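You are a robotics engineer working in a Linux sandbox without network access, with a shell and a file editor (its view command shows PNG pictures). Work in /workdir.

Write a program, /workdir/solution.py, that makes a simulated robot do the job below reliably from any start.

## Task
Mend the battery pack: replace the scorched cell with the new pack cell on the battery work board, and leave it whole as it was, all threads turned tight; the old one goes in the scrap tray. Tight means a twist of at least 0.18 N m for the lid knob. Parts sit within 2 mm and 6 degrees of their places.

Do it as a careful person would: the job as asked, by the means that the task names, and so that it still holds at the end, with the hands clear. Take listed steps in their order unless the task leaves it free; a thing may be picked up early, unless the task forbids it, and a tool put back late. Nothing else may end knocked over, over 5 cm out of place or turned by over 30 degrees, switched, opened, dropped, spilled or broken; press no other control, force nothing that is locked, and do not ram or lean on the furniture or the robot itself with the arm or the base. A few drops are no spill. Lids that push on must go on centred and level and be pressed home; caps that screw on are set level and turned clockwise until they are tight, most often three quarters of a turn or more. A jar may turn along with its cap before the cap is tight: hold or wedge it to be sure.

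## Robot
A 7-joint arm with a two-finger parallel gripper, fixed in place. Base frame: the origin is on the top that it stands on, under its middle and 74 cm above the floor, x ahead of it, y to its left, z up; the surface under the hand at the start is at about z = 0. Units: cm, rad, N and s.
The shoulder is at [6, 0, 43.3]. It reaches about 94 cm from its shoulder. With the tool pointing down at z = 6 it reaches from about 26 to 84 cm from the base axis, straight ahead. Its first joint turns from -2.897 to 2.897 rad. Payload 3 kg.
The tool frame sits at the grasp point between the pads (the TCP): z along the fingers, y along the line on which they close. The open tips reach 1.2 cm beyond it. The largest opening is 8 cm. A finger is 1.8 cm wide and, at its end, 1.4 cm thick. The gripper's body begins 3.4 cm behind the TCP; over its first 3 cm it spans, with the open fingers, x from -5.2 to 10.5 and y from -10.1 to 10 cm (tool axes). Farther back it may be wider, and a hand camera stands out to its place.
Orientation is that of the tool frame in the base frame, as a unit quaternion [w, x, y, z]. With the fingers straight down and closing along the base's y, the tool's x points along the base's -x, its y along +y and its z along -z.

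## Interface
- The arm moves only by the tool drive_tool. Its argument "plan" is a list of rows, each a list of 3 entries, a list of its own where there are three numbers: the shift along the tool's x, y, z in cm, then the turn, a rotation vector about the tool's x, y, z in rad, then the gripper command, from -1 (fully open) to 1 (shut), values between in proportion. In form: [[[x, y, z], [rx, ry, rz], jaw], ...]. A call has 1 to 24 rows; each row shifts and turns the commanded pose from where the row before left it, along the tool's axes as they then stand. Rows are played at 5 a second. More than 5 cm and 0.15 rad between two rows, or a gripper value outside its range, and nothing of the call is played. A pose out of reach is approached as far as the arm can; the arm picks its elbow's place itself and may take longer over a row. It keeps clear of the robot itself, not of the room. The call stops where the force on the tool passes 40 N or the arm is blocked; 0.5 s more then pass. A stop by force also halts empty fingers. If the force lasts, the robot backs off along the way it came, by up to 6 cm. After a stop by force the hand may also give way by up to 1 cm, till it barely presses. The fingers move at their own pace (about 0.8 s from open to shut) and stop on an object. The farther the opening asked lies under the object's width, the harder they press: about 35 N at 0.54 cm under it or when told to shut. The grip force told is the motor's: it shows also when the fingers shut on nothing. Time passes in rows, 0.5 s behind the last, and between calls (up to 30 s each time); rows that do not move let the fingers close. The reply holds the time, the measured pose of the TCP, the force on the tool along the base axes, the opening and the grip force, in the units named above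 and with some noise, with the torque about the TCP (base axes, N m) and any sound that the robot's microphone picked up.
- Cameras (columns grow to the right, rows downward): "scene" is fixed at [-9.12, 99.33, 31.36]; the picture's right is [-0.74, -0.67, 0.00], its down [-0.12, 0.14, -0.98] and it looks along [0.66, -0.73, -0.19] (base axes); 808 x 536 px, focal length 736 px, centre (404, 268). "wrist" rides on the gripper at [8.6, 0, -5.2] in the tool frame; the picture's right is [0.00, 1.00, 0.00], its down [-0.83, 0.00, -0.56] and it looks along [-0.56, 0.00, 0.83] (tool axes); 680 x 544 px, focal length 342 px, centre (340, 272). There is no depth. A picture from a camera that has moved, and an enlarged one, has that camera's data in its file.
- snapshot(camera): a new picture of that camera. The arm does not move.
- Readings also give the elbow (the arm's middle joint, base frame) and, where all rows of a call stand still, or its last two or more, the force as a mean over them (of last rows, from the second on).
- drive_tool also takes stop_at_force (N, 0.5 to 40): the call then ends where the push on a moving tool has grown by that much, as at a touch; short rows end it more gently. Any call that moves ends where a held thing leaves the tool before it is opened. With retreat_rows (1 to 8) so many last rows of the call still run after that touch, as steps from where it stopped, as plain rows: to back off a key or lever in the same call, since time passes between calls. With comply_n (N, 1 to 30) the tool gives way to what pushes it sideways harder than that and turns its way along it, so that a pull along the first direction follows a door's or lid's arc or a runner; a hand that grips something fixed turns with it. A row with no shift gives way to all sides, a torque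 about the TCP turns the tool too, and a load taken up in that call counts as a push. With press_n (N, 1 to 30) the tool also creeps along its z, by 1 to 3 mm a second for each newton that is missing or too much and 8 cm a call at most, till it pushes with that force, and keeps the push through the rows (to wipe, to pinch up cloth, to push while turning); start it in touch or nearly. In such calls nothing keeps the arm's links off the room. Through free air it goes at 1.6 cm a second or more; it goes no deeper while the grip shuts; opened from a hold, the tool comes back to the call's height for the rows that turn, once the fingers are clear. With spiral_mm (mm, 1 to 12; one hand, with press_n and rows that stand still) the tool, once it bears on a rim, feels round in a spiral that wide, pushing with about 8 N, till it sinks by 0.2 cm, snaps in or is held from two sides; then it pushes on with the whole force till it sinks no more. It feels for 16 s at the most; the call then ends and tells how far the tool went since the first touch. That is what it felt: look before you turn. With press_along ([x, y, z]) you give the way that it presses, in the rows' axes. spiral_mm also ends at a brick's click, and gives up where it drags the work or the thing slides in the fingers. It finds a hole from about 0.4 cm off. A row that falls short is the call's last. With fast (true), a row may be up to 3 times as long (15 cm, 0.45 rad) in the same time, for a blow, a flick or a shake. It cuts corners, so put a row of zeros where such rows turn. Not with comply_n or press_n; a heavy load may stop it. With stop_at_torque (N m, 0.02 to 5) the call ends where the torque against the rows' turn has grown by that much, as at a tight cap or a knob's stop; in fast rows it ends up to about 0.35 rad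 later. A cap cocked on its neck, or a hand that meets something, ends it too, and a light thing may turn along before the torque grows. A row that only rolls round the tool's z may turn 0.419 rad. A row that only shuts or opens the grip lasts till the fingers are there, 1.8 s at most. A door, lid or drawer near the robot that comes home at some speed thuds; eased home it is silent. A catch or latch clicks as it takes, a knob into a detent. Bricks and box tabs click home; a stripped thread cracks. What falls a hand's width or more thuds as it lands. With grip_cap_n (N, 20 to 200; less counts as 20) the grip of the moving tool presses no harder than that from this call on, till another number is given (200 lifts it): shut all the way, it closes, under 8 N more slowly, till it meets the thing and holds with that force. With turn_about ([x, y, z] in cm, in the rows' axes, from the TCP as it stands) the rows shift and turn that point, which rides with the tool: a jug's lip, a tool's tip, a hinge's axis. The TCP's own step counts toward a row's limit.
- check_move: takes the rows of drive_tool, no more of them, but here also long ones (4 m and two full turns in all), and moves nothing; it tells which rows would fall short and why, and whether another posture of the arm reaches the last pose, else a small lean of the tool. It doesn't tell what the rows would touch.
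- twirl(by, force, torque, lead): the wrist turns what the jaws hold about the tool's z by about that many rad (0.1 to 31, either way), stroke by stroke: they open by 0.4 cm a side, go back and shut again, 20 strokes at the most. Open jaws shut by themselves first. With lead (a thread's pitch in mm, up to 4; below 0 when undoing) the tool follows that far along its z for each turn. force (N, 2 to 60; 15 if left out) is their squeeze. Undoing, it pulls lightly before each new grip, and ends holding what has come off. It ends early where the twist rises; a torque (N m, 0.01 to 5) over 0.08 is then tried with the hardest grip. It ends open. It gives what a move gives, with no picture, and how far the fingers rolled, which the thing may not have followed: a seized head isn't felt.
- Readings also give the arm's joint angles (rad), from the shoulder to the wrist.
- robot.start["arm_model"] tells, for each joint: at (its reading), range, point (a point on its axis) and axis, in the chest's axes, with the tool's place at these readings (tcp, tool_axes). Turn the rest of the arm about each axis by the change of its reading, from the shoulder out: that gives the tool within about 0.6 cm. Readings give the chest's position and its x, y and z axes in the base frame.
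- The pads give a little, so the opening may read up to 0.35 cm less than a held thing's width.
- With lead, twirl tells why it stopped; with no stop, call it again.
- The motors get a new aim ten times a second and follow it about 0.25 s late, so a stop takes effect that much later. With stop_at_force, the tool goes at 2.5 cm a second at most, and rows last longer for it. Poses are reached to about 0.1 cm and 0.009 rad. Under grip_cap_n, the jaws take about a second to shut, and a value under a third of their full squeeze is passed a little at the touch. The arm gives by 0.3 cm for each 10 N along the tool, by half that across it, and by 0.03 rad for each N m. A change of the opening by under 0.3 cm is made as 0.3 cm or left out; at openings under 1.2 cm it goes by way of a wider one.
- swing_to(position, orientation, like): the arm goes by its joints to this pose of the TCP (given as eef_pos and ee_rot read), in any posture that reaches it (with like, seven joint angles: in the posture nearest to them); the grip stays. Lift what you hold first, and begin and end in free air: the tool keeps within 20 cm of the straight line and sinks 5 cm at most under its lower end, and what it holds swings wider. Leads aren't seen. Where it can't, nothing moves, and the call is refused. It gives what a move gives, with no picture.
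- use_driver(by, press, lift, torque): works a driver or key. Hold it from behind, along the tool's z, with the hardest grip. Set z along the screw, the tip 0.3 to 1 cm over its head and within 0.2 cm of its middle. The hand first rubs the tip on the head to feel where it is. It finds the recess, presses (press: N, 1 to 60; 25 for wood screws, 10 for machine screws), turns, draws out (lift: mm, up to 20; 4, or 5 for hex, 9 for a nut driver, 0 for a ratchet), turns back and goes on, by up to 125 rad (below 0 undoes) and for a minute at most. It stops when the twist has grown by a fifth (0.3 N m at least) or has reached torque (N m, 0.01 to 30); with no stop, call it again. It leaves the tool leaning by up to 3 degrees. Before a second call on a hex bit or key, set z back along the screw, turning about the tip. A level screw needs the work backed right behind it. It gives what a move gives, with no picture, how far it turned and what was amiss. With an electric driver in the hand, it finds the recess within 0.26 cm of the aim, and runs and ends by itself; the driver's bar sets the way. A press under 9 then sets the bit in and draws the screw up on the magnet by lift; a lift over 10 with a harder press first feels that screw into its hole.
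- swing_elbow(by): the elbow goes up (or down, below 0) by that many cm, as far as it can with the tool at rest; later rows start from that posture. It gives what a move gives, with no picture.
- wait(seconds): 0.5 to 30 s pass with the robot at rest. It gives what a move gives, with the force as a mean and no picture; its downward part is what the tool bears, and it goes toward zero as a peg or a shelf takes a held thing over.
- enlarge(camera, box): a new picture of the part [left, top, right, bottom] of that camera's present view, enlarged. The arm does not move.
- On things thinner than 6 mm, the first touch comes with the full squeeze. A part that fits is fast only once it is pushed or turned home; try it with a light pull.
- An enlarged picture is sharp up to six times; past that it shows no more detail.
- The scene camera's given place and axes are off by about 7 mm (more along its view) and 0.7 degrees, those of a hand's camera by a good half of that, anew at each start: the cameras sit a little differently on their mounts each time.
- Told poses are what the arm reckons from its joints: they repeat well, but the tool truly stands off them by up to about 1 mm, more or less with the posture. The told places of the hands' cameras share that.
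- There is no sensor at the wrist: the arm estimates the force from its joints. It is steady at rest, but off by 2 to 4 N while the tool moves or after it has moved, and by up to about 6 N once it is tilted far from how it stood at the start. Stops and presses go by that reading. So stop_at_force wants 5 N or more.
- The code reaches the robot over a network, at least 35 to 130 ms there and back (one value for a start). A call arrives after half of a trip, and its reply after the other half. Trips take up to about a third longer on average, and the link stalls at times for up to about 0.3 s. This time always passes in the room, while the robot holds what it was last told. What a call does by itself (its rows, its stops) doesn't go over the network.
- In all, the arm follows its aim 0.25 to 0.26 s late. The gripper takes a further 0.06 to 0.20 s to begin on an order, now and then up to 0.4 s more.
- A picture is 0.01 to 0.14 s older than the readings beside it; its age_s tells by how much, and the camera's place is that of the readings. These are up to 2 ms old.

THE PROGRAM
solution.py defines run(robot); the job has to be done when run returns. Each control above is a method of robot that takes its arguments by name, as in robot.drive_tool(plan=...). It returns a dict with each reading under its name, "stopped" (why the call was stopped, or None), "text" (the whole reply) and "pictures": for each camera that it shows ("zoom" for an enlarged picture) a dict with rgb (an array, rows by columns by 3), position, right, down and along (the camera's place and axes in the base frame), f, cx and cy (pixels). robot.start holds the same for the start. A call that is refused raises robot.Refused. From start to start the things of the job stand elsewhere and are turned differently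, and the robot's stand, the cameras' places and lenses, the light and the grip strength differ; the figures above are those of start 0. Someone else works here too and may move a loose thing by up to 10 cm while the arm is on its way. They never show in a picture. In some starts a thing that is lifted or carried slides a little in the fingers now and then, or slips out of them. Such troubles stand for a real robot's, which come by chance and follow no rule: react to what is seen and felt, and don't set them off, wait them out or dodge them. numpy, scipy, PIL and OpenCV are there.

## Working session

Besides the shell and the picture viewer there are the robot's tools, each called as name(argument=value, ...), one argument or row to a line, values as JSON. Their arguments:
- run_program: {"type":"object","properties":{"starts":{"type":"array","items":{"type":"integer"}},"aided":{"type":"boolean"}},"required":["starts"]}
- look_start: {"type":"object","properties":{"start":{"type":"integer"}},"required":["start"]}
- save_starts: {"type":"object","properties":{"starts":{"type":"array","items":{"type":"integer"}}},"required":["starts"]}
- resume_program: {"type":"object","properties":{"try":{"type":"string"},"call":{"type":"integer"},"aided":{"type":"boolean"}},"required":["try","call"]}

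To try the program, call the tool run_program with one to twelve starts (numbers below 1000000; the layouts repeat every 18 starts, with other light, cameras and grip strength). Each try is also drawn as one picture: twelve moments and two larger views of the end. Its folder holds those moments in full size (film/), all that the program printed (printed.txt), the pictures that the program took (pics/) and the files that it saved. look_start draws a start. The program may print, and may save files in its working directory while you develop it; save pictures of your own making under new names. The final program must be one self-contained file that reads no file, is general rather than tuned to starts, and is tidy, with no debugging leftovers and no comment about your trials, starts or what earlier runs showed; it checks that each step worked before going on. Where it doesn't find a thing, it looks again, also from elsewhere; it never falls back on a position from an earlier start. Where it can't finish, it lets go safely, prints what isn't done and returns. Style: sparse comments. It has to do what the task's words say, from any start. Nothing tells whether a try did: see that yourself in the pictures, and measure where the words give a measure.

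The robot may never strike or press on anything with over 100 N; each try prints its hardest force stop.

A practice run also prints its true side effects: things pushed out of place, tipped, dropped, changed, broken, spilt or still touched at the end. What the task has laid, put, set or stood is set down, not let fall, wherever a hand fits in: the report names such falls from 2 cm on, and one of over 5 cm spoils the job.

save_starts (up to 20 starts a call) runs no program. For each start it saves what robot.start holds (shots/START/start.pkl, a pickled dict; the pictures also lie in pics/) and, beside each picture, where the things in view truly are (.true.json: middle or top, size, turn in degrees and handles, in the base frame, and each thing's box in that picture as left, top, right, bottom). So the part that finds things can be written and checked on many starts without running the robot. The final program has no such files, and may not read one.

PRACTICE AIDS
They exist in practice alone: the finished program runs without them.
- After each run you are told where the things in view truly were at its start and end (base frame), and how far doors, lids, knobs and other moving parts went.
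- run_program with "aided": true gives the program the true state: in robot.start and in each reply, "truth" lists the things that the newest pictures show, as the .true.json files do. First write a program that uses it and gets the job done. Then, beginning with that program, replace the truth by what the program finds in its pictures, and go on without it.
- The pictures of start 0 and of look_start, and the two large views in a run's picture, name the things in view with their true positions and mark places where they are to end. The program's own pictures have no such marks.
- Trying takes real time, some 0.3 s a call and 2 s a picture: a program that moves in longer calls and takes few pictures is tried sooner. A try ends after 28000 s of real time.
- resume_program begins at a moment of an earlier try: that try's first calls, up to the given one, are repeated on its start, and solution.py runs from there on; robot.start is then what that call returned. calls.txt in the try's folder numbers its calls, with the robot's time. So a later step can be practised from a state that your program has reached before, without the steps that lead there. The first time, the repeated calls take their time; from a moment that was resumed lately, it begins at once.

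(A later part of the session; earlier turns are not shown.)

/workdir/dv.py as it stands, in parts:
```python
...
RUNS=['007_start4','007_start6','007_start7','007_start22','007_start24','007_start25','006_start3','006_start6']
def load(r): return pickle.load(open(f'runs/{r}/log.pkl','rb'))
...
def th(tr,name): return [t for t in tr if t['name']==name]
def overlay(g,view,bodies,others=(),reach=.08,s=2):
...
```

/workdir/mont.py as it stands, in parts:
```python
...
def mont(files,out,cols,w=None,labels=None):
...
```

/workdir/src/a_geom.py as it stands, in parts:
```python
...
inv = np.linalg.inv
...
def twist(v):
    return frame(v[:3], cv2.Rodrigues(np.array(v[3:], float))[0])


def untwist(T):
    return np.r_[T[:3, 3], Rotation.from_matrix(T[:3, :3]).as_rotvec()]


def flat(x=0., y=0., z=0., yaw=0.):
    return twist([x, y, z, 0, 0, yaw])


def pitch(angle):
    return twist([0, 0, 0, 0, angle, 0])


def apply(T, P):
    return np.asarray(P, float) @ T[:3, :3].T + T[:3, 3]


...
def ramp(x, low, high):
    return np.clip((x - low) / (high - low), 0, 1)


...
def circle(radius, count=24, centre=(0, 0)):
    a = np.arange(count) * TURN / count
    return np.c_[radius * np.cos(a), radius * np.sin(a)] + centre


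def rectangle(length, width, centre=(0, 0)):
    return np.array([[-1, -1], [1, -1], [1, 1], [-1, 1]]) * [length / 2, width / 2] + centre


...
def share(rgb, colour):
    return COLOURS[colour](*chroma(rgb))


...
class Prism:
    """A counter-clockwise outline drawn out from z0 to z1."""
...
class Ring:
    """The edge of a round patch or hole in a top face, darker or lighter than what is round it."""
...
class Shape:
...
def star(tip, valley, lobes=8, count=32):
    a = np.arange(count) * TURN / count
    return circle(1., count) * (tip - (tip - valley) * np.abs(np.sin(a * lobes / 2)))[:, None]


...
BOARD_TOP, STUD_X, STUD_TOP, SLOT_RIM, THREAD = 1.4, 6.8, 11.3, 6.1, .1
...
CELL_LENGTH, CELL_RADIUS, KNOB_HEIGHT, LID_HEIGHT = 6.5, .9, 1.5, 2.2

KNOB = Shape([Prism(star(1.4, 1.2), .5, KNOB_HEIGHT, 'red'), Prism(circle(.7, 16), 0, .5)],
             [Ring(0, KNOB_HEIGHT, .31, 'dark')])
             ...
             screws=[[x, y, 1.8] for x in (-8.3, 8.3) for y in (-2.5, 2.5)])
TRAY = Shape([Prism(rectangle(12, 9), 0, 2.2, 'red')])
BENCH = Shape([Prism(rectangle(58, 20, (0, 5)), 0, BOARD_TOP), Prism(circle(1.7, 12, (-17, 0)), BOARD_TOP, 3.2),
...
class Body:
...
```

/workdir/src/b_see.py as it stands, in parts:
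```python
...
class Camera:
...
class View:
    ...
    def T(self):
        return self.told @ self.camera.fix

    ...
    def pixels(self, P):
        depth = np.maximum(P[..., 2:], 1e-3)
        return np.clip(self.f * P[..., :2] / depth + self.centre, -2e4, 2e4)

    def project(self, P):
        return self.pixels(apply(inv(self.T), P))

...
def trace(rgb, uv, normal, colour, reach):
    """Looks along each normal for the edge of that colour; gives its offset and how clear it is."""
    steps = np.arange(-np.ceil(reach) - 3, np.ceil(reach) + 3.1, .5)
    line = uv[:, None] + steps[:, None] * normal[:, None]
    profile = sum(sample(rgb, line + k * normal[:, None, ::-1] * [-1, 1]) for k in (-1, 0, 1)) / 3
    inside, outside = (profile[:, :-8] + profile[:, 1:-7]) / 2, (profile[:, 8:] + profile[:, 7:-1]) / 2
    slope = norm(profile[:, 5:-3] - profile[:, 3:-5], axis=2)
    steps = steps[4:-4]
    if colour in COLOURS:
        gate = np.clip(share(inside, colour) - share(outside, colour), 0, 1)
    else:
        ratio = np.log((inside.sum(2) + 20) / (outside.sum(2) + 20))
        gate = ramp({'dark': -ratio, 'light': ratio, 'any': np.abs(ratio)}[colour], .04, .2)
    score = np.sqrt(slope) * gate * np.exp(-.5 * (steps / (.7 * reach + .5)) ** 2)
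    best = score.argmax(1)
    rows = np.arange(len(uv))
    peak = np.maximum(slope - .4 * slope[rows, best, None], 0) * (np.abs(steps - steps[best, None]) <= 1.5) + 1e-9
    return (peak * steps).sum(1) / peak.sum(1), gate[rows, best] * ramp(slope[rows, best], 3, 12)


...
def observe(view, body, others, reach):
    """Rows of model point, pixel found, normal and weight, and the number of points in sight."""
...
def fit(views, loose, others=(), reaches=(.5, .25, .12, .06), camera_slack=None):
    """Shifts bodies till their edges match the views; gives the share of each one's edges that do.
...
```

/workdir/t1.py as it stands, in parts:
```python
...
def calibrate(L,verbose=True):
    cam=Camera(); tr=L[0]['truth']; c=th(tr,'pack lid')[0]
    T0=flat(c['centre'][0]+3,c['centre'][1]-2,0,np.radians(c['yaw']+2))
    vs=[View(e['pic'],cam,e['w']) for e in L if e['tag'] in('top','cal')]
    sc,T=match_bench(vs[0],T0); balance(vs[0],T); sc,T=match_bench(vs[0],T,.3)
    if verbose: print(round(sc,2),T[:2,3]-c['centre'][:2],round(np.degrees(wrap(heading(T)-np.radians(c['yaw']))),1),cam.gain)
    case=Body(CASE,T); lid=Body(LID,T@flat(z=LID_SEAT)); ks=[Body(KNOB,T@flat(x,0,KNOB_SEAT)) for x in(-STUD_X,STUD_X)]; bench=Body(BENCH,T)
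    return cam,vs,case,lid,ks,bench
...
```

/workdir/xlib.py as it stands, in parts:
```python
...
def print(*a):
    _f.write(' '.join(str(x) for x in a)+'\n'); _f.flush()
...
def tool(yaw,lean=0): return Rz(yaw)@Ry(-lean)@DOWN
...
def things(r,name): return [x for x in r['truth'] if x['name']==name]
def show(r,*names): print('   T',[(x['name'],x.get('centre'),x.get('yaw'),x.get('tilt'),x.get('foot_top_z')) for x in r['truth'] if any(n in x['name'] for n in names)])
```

View /workdir/v/a.png

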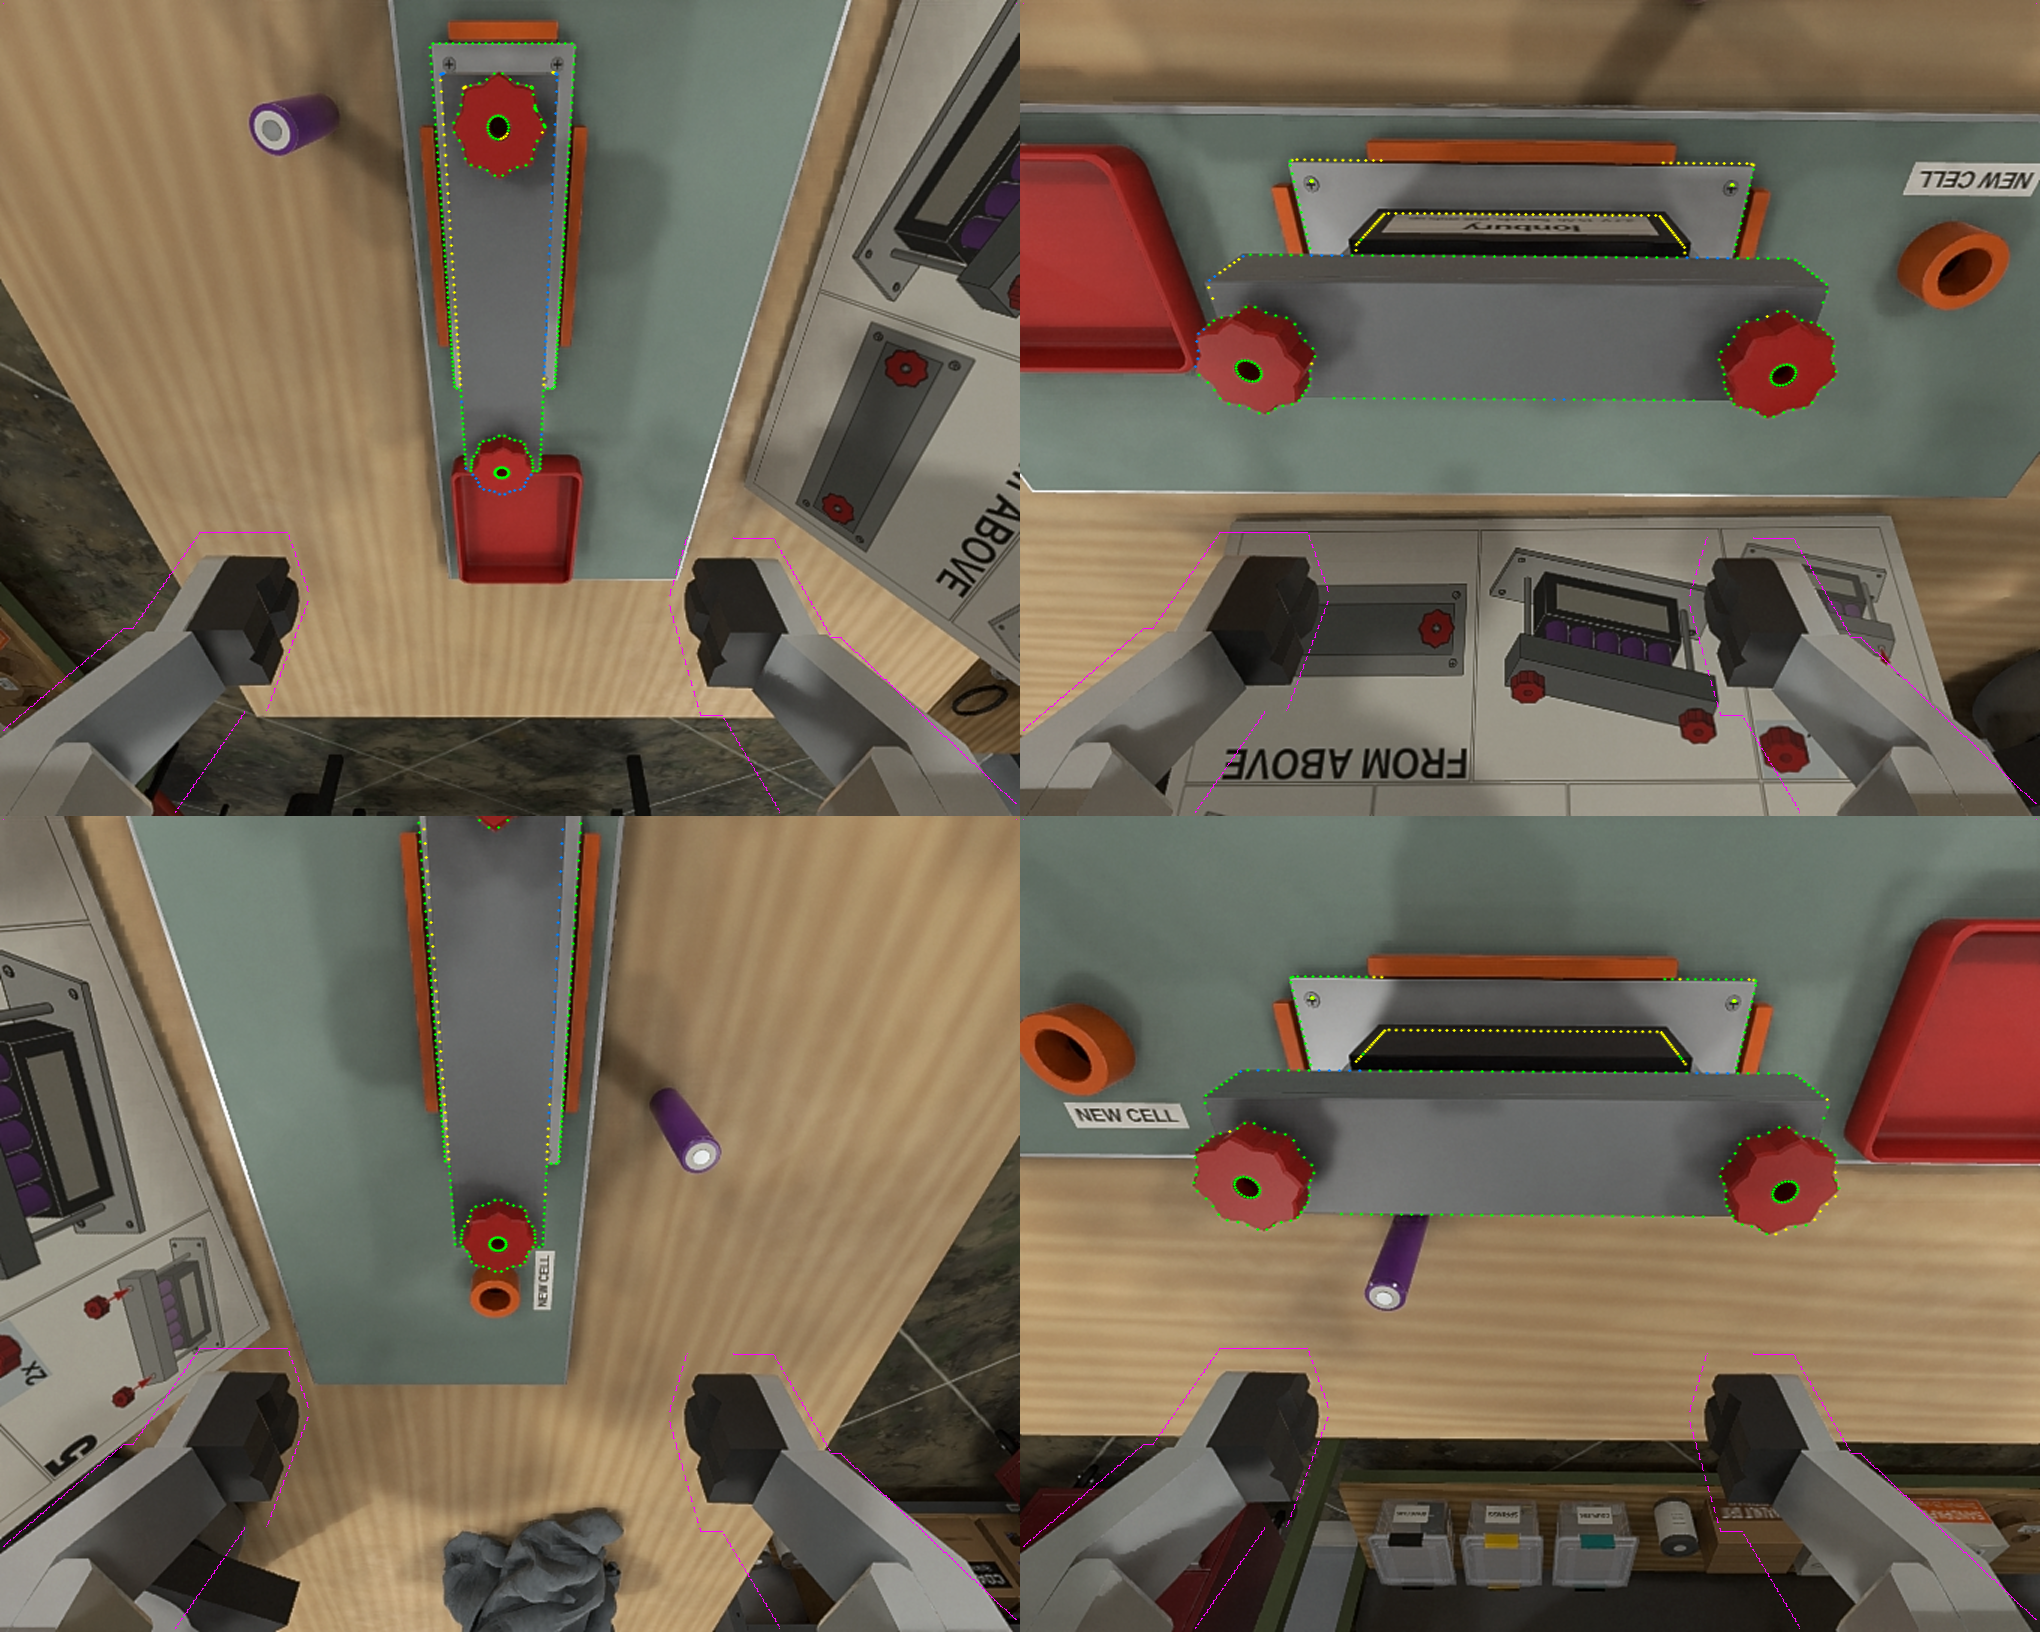

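```bash
cd /workdir; python3 - <<'E'
s=open('src/b_see.py').read()
s=s.replace("""    if colour in COLOURS:
        gate = np.clip(share(inside, colour) - share(outside, colour), 0, 1)
    else:
        ratio = np.log((inside.sum(2) + 20) / (outside.sum(2) + 20))
""","""    ratio = np.log((inside.sum(2) + 20) / (outside.sum(2) + 20))
    if colour in COLOURS:
        contrast = .5 * ramp(np.abs(ratio), .15, .4) * (colour == 'grey')
        gate = share(inside, colour) * np.maximum(1 - share(outside, colour), contrast)
    else:
""")
open('src/b_see.py','w').write(s)
E
cat > t2.py <<'E'
from t1 import *
import scipy.sparse as sp, scipy.sparse.linalg as spl, copy
import pickle
CASE.prisms[1]=Prism(rectangle(11.5,2.9),1.8,SLOT_RIM,'dark')
shapes=dict(KNOB=KNOB,LID=LID,CONTACT=CONTACT,CELL=CELL,CASE=CASE)
groups=[];cams=[]
def B(name,t,z=None):
    return Body(shapes[name],flat(t['centre'][0],t['centre'][1],t['foot_top_z'][0] if z is None else z,np.radians(t['yaw'])),name)
for r in RUNS[:6]:
    L=load(r); cam,vs,case,lid,ks,bench=calibrate(L,False); cams.append(cam)
    fit(vs,[(k,[1,1,0,0,0,.3]) for k in ks],[lid],reaches=(1.,.7,.5,.3,.2,.1),camera_slack=[.3,.3,.3,.007,.007,.007])
    a,b=ks[0].T[:3,3],ks[1].T[:3,3]; T=flat(*(a+b)[:2]/2,0,np.arctan2(*(b-a)[1::-1])); case.T=T; bench.T=T; lid.T=T@flat(z=LID_SEAT)
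    for b_,n in zip((case,lid,*ks),('CASE','LID','KNOB','KNOB')): b_.name=n
    groups.append((vs,[case,lid,*ks],[bench]))
    tags=[e['tag'] for e in L]; V=lambda i:View(L[i]['pic'],cam,L[i]['w'])
    ok=lambda i:L[i]['pic']['rgb'].shape[1]==680
    C=lambda:Body(CASE,T.copy(),'CASE')
    i=tags.index('lid'); groups.append(([V(i)],[C(),Body(LID,lid.T.copy(),'LID')],[bench]))
    i=tags.index('contact'); pl=B('LID',th(L[i-1]['truth'],'pack lid')[0],0) ; groups.append(([V(i),V(i-1)],[C(),Body(CONTACT,T@flat(z=CONTACT_SEAT),'CONTACT'),pl],[bench]))
    i=tags.index('contact parked'); idx=[i]+([tags.index('contact again')] if 'contact again' in tags else [])
    groups.append(([V(j) for j in idx],[B('CONTACT',th(L[i]['truth'],'contact board')[0],0),Body(LID,pl.T.copy(),'LID')],[]))
    i=tags.index('scrap'); j=tags.index('new'); cells=[Body(CELL,T@flat(x,0,CELL_SEAT),'CELL') for x in SLOTS[[0,1,2,4]]]
    new=[t for t in th(L[j]['truth'],'pack cell') if t['foot_top_z'][0]<2]
    groups.append(([V(k) for k in range(i,j+2) if ok(k)],[C(),*cells,B('CELL',new[0])],[bench]))
# dims: per part sx, sy, z0, z1 (prisms), radius, z, x (rings), screws x y z
dims={}
def parts(sh): return [*sh.prisms,*sh.rings,*(['screws'] if len(sh.screws) else [])]
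for n,sh in shapes.items():
    for k,p in enumerate(parts(sh)):
        if p=='screws' or p.colour: dims[n,k]=np.zeros(4)
def deform(n,k,P,d):
    p=parts(shapes[n])[k]; P=P.copy()
    if p=='screws': P[:,0]+=d[0]*np.sign(P[:,0]); P[:,1]+=d[1]*np.sign(P[:,1]); P[:,2]+=d[3]
    elif isinstance(p,Ring):
        c=p.rows[:,:3].mean(0); rad=norm(p.rows[0,:3]-c); P[:,:2]+=(P[:,:2]-c[:2])*d[0]/rad; P[:,0]+=d[1]*np.sign(round(c[0],3)); P[:,2]+=d[3]
    else:
        h=(p.high-p.low)/2; rnd=len(p.outline)>4
        P[:,0]*=1+d[0]/h[0]; P[:,1]*=1+d[0 if rnd else 1]/h[1]; s=(P[:,2]-p.z0)/(p.z1-p.z0); P[:,2]+=d[2]*(1-s)+d[3]*s
        if n=='KNOB': rr=norm(P[:,:2],axis=1); P[:,:2]*=(1+d[1]*(1.4-rr)/.2/rr)[:,None]
    return P
def res(v,b,k,rows,d,dc=np.zeros(6),db=np.zeros(6)):
    P=apply(inv(v.T@twist(dc))@b.T@twist(db),deform(b.name,k,rows[:,:3],d)); return ((v.pixels(P)-rows[:,3:5])*rows[:,5:7]).sum(1)
bodies=[b for _,bs,_ in groups for b in bs]; keys=list(dims)
nb=len(bodies); o1=6*len(cams); o2=o1+6*nb; N=o2+4*len(keys)
for it,reach in enumerate((.3,.25,.2,.2,.15,.15)):
    obs=[]
    for vs,bs,oth in groups:
        for v in vs:
            for b in bs:
                sh=b.shape
                for k,p in enumerate(parts(sh)):
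                    if (b.name,k) not in dims: continue
                    s2=copy.copy(sh); s2.rings=[p] if isinstance(p,Ring) else []; s2.screws=sh.screws if p=='screws' else sh.screws[:0]; s2.prisms=[]
                    for q in sh.prisms:
                        q2=q if q is p else copy.copy(q)
                        if q is not p: q2.colour=None
                        s2.prisms.append(q2)
                    rows,_=observe(v,Body(s2,b.T),[o for o in bs+oth if o is not b],reach); rows=rows[rows[:,7]>.1]
                    if len(rows): obs.append((v,b,k,rows))
    for inner in range(2):
        H=np.zeros((N,N)); gr=np.zeros(N); allr={}
        for v,b,k,rows in obs:
            d=dims[b.name,k]; r0=res(v,b,k,rows,d); e=np.eye(6)*1e-4
            J=np.stack([res(v,b,k,rows,d,dc=x) for x in e]+[res(v,b,k,rows,d,db=x) for x in e]+[res(v,b,k,rows,d+x[:4]) for x in e[:4]],1); J=(J-r0[:,None])/1e-4
            ix=np.r_[6*cams.index(v.camera)+np.arange(6),o1+6*bodies.index(b)+np.arange(6),o2+4*keys.index((b.name,k))+np.arange(4)]
            w=rows[:,7]/(1+(r0/(2. if it<2 else .7))**2); H[np.ix_(ix,ix)]+=J.T@(w[:,None]*J); gr[ix]+=J.T@(w*r0); allr.setdefault((b.name,k),[]).append(r0)
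        pr=np.r_[np.tile([1,1,1,.02,.02,.02],len(cams)),np.concatenate([[1,1,1e-5,1e-6,1e-6,.3 if b.name!='CELL' else 1e-6] for b in bodies]),np.full(4*len(keys),.05)]
        x=-np.linalg.solve(H+np.diag(pr**-2.),gr)
        for i,c in enumerate(cams): c.fix=c.fix@twist(x[6*i:6*i+6])
        for i,b in enumerate(bodies): b.T=b.T@twist(x[o1+6*i:o1+6*i+6])
        for i,k in enumerate(keys): dims[k]+=x[o2+4*i:o2+4*i+4]
for k in keys: r=np.concatenate(allr[k]); print(k,dims[k],len(r),np.median(np.abs(r)).round(2),(np.abs(r)<1.2).mean().round(2))
for c in cams: print(untwist(c.fix)*[1,1,1,1e3,1e3,1e3])
for vs,bs,_ in groups[:10]: print([(b.name,*untwist(inv(bs[0].T)@b.T)[:2].round(3).tolist()) for b in bs[1:]])
pickle.dump([(c.fix,c.gain) for c in cams],open('cams.pkl','wb'))
E
time python3 t2.py
```

```text
('KNOB', 0) [-0.013  0.005 -0.007 -0.112] 2130 0.31 0.98
('KNOB', 2) [ 0.003  0.     0.    -0.056] 1296 0.31 0.99
('LID', 0) [-0.023 -0.006 -0.057 -0.088] 5535 0.27 0.87
('LID', 1) [-0.009  0.025  0.    -0.045] 420 0.23 0.99
('LID', 2) [-0.026 -0.012  0.    -0.078] 463 0.17 1.0
('CONTACT', 0) [-0.033 -0.017  0.034  0.06 ] 1683 0.24 0.98
('CONTACT', 1) [ 0.011  0.094  0.223 -0.12 ] 825 0.68 0.76
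('CONTACT', 2) [ 0.025 -0.015  0.     0.046] 287 0.39 0.86
('CONTACT', 3) [-0.018 -0.025  0.     0.078] 403 0.35 0.98
('CELL', 0) [ 0.02   0.     0.072 -0.189] 3392 0.45 0.82
('CELL', 1) [ 0.002  0.     0.    -0.105] 2020 0.27 0.96
('CASE', 0) [-0.039 -0.053  0.276  0.026] 6535 0.22 0.97
('CASE', 1) [ 0.02   0.039  0.076 -0.141] 3143 0.22 0.93
('CASE', 4) [-0.093 -0.1    0.     0.158] 2208 0.18 0.95
[  0.391   0.061  -0.178 -10.67   -0.585  -5.39 ]
[ -0.215   0.144  -0.232  -2.341   5.076 -10.111]
[-0.194  0.073  0.495 -4.555  2.758 -0.8  ]
[ 0.196  0.163  0.125  4.818 -2.546  4.15 ]
[ 0.279 -0.11  -0.324  5.788 -2.158 -1.082]
[ 0.407 -0.061  0.067  3.405  8.574 -3.012]
[('LID', -0.01, 0.005), ('KNOB', -6.806, -0.004), ('KNOB', 6.803, 0.003)]
[('LID', 0.021, -0.033)]
[('CONTACT', -0.062, -0.031), ('LID', -21.955, -9.448)]
[('LID', 0.058, 6.522)]
[('CELL', -4.31, 0.019), ('CELL', -2.142, 0.024), ('CELL', 0.078, 0.013), ('CELL', 4.313, -0.021), ('CELL', -6.098, -9.1)]
[('LID', -0.009, 0.001), ('KNOB', -6.805, 0.005), ('KNOB', 6.796, 0.005)]
[('LID', 0.005, -0.048)]
[('CONTACT', -0.088, -0.028), ('LID', -21.967, -9.635)]
[('LID', 0.017, 6.471)]
[('CELL', -4.296, 0.007), ('CELL', -2.155, 0.008), ('CELL', -0.005, -0.001), ('CELL', 4.251, -0.01), ('CELL', 8.042, 6.736)]
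real	0m36.079s
user	0m35.888s
sys	0m0.341s
```

```bash
cd /workdir; python3 - <<'E'
s=open('src/a_geom.py').read()
a=s.index("KNOB = Shape"); b=s.index("TRAY = Shape")
s=s[:a]+'''KNOB = Shape([Prism(star(1.39, 1.19), .55, 1.44, 'red'), Prism(circle(.7, 16), 0, .55)],
             [Ring(0, KNOB_HEIGHT, .31, 'dark')])
LID = Shape([Prism(rectangle(16.16, 3.59), 0, 2.17, 'grey')],
            [Ring(x, LID_HEIGHT, .355, 'any') for x in (-STUD_X, STUD_X)])
CONTACT = Shape([Prism(rectangle(15.14, 2.57), .2, .41, 'green'), Prism(rectangle(3.42, 1.56), .45, 1.44, 'yellow')],
                [Ring(x, .41, .37, 'any') for x in (-STUD_X, STUD_X)])
CELL = Shape([Prism(circle(.91, 32), .1, 6.38, 'purple')], [Ring(0, 6.45, .68, 'light')])
OLD_CELL = Shape([Prism(circle(.91, 32), .1, 6.38, 'brown')], [Ring(0, CELL_LENGTH, .36, 'light')])
CASE = Shape([Prism(rectangle(17.92, 6.3), 1.73, 1.88, 'grey'), Prism(rectangle(11.54, 2.98), 1.93, 6.02, 'dark'),
              *(Prism(circle(.3, 8, (x, 0)), 1.9, STUD_TOP) for x in (-STUD_X, STUD_X))],
             screws=[[x, y, 2.01] for x in (-8.2, 8.2) for y in (-2.4, 2.4)])
'''+s[b:]
open('src/a_geom.py','w').write(s)
E
cat > t3.py <<'E'
from t1 import *
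cams=pickle.load(open('cams.pkl','rb'))
DOWN=pitch(np.pi)
ims=[]
for r,(fix,gain) in zip(RUNS,cams):
    L=load(r); cam=Camera(); cam.fix=fix; cam.gain=gain
    v=View(L[1]['pic'],cam); cam.fix=inv(MOUNT)@flat(z=-.055)@MOUNT@fix
    print(r)
    for i,e in enumerate(L):
        t=e['tag']
        if t in('knob up','knob over') and e['w']>2.4: sh,h=KNOB,1.6
        elif t in('lid up','lid over','lid held','lid reheld'): sh,h=LID,1.5
        elif t in('contact up','contact over','contact held','contact reheld'): sh,h=CONTACT,1.6
        elif t in('new held','new over') and e['w']>1.5: sh,h=CELL,6.1
        else: continue
        v=View(e['pic'],cam,e['w']); b=Body(sh,v.tool@DOWN@flat(z=-h))
        if sh is KNOB:
            best=None
            for a in np.arange(0,np.pi/4,.13):
                b.T=v.tool@DOWN@flat(z=-h,yaw=a); q=fit([v],[(b,[.3,.1,.1,0,0,.1],v.tool)],reaches=(.3,.15))[0]
                if best is None or q>best[0]: best=(q,b.T)
            b.T=best[1]
        q=fit([v],[(b,[.5,.1,.5,.02,.1,.05 if sh is not CELL else 0],v.tool)],reaches=(.4,.25,.12,.06))[0]
        print('  ',t.ljust(15),round(q,2),untwist(inv(v.tool@DOWN)@b.T)*[1,1,1,57.3,57.3,57.3],'foot',b.T[2,3].round(2))
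        if r==RUNS[3] and t in('knob up','lid over','contact over','new over'): ims.append(overlay(g,v,[b],[],.1,1.5))
mont(ims[1:5],'v/a.png',2)
E
python3 t3.py
```

```text
007_start4
   knob up         1.0 [-0.049  0.025 -1.583 -0.453 -1.186 37.101] foot 11.99
   knob up         1.0 [ 0.082  0.018 -1.591 -0.618 -1.497 27.385] foot 11.91
   lid held        0.68 [ 0.043  0.006 -1.481 -0.699  0.103  0.171] foot 8.48
   lid up          0.69 [-0.007  0.016 -1.47  -0.353  0.042  0.137] foot 12.52
   contact held    0.73 [-0.006  0.008 -1.606 -0.497  0.202  0.253] foot 8.78
   contact up      0.82 [ 0.001  0.007 -1.627 -0.756  0.129  0.205] foot 12.66
   new held        0.84 [-0.054 -0.018 -6.043 -0.411 -0.004  0.   ] foot 0.06
   new over        0.91 [-0.076 -0.015 -6.032 -0.434  0.064  0.   ] foot 9.29
   contact reheld  0.77 [ 0.011  0.025 -1.639 -0.095  0.143 -0.077] foot 0.02
   contact over    0.81 [-0.004  0.031 -1.629  0.241  0.13  -0.038] foot 11.68
   lid reheld      0.68 [-0.055  0.012 -1.479 -0.287  0.105  0.019] foot 0.04
   lid over        0.7 [-0.068  0.012 -1.474 -0.514  0.088  0.06 ] foot 11.84
   knob over       1.0 [-0.077  0.026 -1.399 -0.028 -1.011  2.624] foot 12.19
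007_start6
   knob up         1.0 [-0.018 -0.005 -1.652 -0.313 -1.36  22.954] foot 11.94
   knob up         1.0 [-0.054 -0.001 -1.634 -0.045 -1.298 15.527] foot 11.96
   lid held        0.64 [ 0.031 -0.006 -1.443 -0.296  0.212 -0.209] foot 8.48
   lid up          0.73 [-0.041 -0.024 -1.444 -0.967  0.281 -0.183] foot 12.5
   contact held    0.73 [ 0.011  0.01  -1.612  0.101 -0.011 -0.118] foot 8.7
   contact up      0.79 [ 0.013  0.012 -1.627  0.616 -0.023 -0.063] foot 12.69
   new held        0.77 [ 0.001  0.111 -6.156  1.069 -0.05   0.   ] foot 1.41
   new over        0.83 [-0.022  0.109 -6.135  1.07  -0.107  0.   ] foot 9.13
   contact reheld  0.75 [ 0.028 -0.007 -1.651 -0.493 -0.028 -0.045] foot -0.02
   contact over    0.78 [ 0.026 -0.004 -1.647  0.05  -0.11  -0.017] foot 11.65
   lid reheld      0.66 [-0.058  0.001 -1.394  0.091 -0.08   0.044] foot 0.01
   lid over        0.69 [-0.072 -0.009 -1.407 -0.432  0.045  0.077] foot 11.84
   knob over       0.24 [-1.442  0.116 -0.919 -0.215 -2.805 10.764] foot 12.66
   knob over       1.0 [-0.093  0.    -1.538  0.326 -1.232 22.79 ] foot 12.04
007_start7
   knob up         1.0 [ 0.057 -0.015 -1.617 -0.453 -1.394 22.741] foot 11.89
   knob up         1.0 [ 0.093 -0.009 -1.619 -0.111 -1.446 15.359] foot 11.9
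   lid held        0.61 [ 0.002 -0.022 -1.456 -0.292  0.157 -0.115] foot 8.51
   lid up          0.69 [ 0.013 -0.035 -1.455 -0.86   0.209 -0.075] foot 12.51
   contact held    0.62 [ 0.016  0.004 -1.659  0.694  0.234 -0.107] foot 8.71
   contact up      0.57 [ 0.022 -0.001 -1.606 -0.602 -0.186 -0.029] foot 12.65
   new held        0.78 [-0.044  0.078 -6.157  0.88  -0.347 -0.   ] foot 0.03
007_start22
   knob up         1.0 [ 0.142  0.015 -1.586 -0.503 -1.32  36.154] foot 11.89
   knob up         1.0 [ 0.137  0.013 -1.731 -0.411 -1.555 26.833] foot 11.84
   lid held        0.62 [ 0.025 -0.006 -1.489 -1.409  0.231 -0.488] foot 8.5
   lid up          0.67 [-0.022  0.022 -1.492 -0.321  0.266 -0.446] foot 12.51
   contact held    0.67 [-0.026  0.036 -1.635 -0.007  0.158 -0.041] foot 8.73
   contact up      0.63 [-0.023  0.042 -1.564  0.291 -0.518 -0.056] foot 12.83
   new held        0.83 [ 0.109  0.015 -6.041 -0.053 -0.137 -0.   ] foot 0.06
   new over        0.8 [ 0.065  0.033 -6.019  0.008 -0.057 -0.   ] foot 9.29
   contact reheld  0.69 [ 0.006  0.023 -1.633 -0.374  0.104 -0.165] foot 0.02
   contact over    0.71 [-0.013  0.029 -1.616  0.284  0.139 -0.2  ] foot 11.73
   lid reheld      0.63 [ 0.014  0.015 -1.422 -0.409  0.109 -0.177] foot 0.01
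   lid over        0.67 [-0.016  0.006 -1.419 -0.902  0.106 -0.143] foot 11.9
007_start24
   knob up         1.0 [ 0.014 -0.004 -1.62  -0.469 -1.454 22.93 ] foot 11.96
   knob up         1.0 [ 0.048  0.    -1.672 -0.29  -1.495 16.227] foot 11.91
   lid held        0.83 [-0.031  0.014 -1.488  0.444  0.214 -0.391] foot 8.47
   lid up          0.76 [-0.03   0.004 -1.491  0.042  0.375 -0.411] foot 12.46
   contact held    0.7 [-0.074  0.007 -1.591  0.193  0.191 -0.297] foot 8.71
   contact up      0.78 [-0.075  0.008 -1.595  0.161  0.227 -0.353] foot 12.7
   new held        0.87 [ 0.043  0.007 -6.096  0.    -0.271 -0.   ] foot 1.41
   new over        0.76 [ 0.001  0.004 -6.074 -0.083 -0.256  0.   ] foot 9.22
   contact reheld  0.77 [-0.072  0.002 -1.609 -0.184  0.343 -0.298] foot -0.01
   contact over    0.65 [-0.082  0.008 -1.77   0.388 -0.683 -0.185] foot 11.55
   lid reheld      0.67 [-0.02  -0.004 -1.481 -0.291  0.295 -0.196] foot 0.01
   lid over        0.75 [-0.026  0.003 -1.484  0.002  0.345 -0.188] foot 11.79
007_start25
   knob up         1.0 [ 0.112 -0.008 -1.685 -0.385 -1.3   23.96 ] foot 11.88
   knob up         1.0 [ 0.108  0.001 -1.664 -0.204 -1.428 17.299] foot 11.86
   lid held        0.65 [ 0.002  0.035 -1.471  0.995 -0.001 -0.239] foot 8.49
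   lid up          0.7 [ 0.004  0.023 -1.489  0.797  0.149 -0.275] foot 12.51
   contact held    0.71 [ 0.018  0.021 -1.628  0.637  0.112 -0.16 ] foot 8.71
   contact up      0.78 [ 0.024  0.014 -1.65   0.115  0.091 -0.215] foot 12.65
   new held        0.63 [ 0.153 -0.022 -6.032 -0.337 -0.195 -0.   ] foot 0.1
   new over        0.56 [ 0.148 -0.081 -6.032 -0.895 -0.189  0.   ] foot 9.25
   contact reheld  0.74 [ 0.078  0.008 -1.665  0.207  0.036  0.082] foot -0.04
   contact over    0.8 [ 0.056  0.006 -1.647  0.365  0.133  0.068] foot 11.7
   lid reheld      0.61 [ 0.024 -0.014 -1.421 -0.453  0.219  0.105] foot -0.05
   lid over        0.7 [ 0.018  0.019 -1.408  0.7    0.177  0.214] foot 11.8
   knob over       0.26 [-0.606  0.016 -1.373  0.046 -4.969  0.06 ] foot 12.49
   knob over       1.0 [ 0.016  0.014 -1.602  0.759 -1.086 22.172] foot 12.01
```

View /workdir/v/a.png

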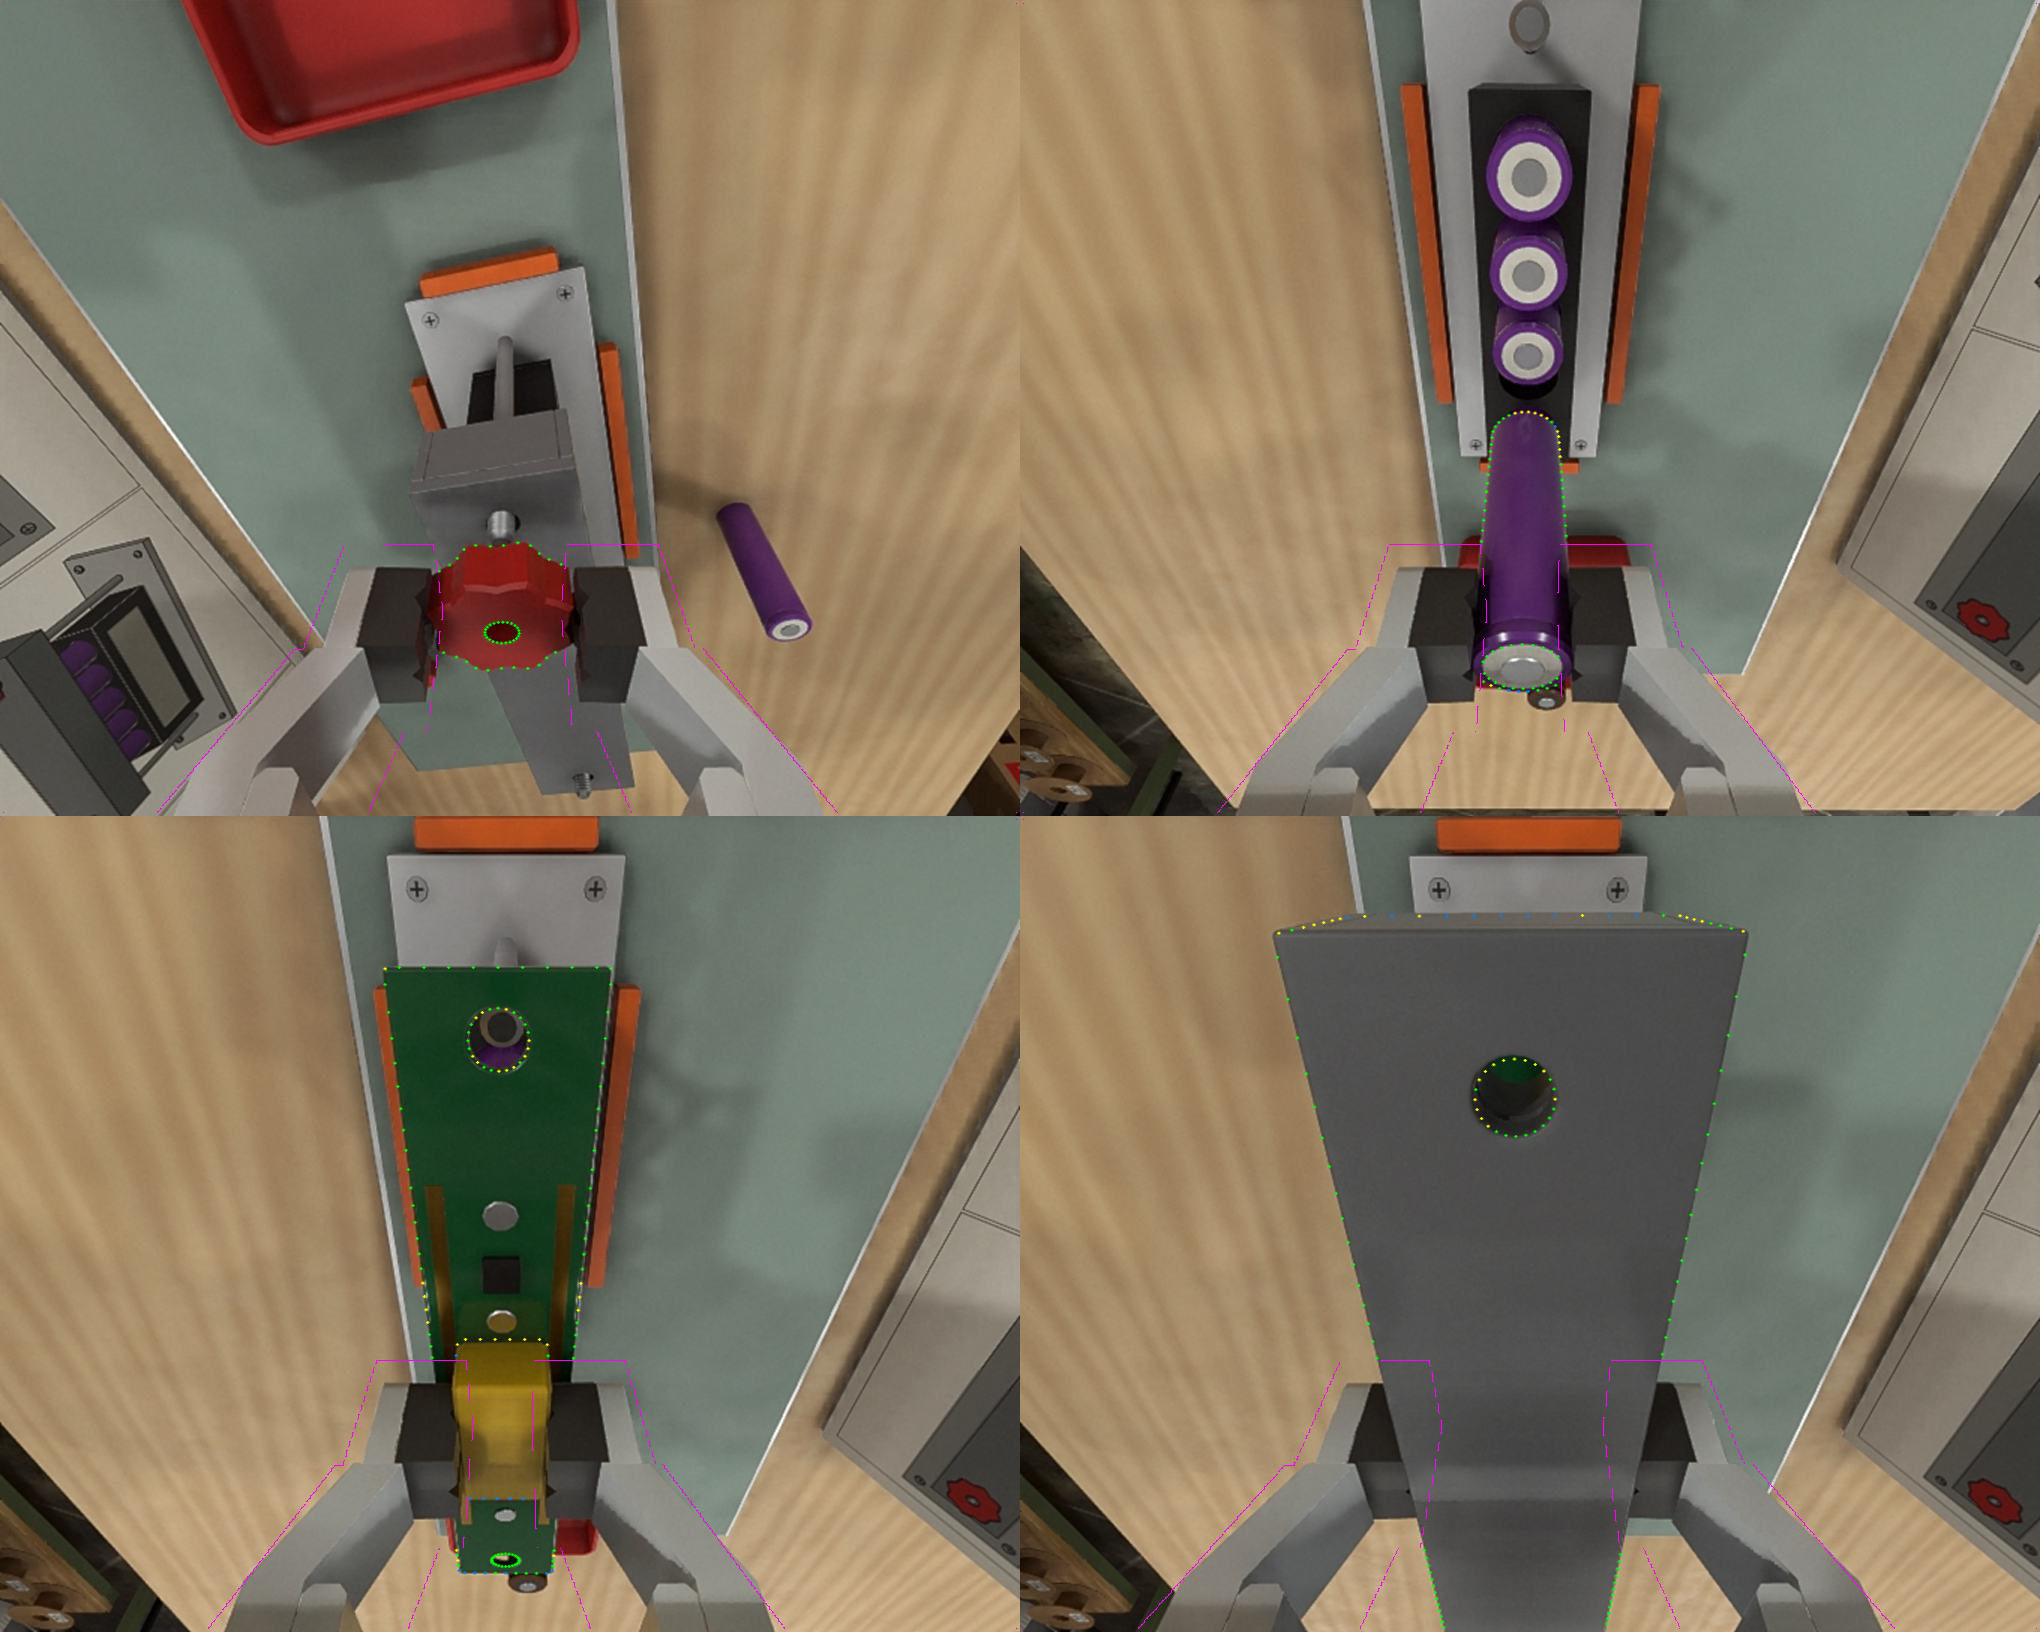

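```bash
cd /workdir; cat > t4.py <<'E'
from t1 import *
cams=pickle.load(open('cams.pkl','rb'))
DOWN=pitch(np.pi)
ims=[]
for r,(fix,gain) in zip(RUNS,cams):
    L=load(r); cam=Camera(); cam.gain=gain; cam.fix=inv(MOUNT)@flat(z=-.055)@MOUNT@fix
    for i,e in enumerate(L):
        if e['tag'] in('new held','new over') and e['w']>1.5 and r in(RUNS[1],RUNS[2],RUNS[5]):
            v=View(e['pic'],cam,e['w']); b=Body(CELL,v.tool@DOWN@flat(z=-6.1))
            q=fit([v],[(b,[.5,.1,.5,.02,.1,0],v.tool)],reaches=(.4,.25,.12,.06))[0]
            u=v.project(apply(b.T,[0,0,3.9])); im=overlay(g,v,[b],[],.1,4); u=(u*4).astype(int)
            ims.append(im[u[1]-400:u[1]+420,u[0]-190:u[0]+190]); print(r,e['tag'],[(t['centre'],t['tilt']) for t in th(e['truth'],'pack cell') if abs(t['centre'][2]-5.4)>.2], untwist(v.tool@DOWN)[3:5]*57.3)
mont(ims,'v/a.png',5)
E
python3 t4.py
```

```text
007_start6 new held [([54.5, 30.3, 4.7], 1)] [-0.137 -0.119]
007_start6 new over [([55.0, 21.4, 12.3], 1)] [-0.272  0.026]
007_start7 new held [([56.8, 9.5, 3.3], 1)] [-0.036 -0.241]
007_start25 new held [([56.8, 9.4, 3.3], 1)] [0.354 0.017]
007_start25 new over [([55.2, 21.4, 12.5], 1)] [ 0.007 -0.034]
```

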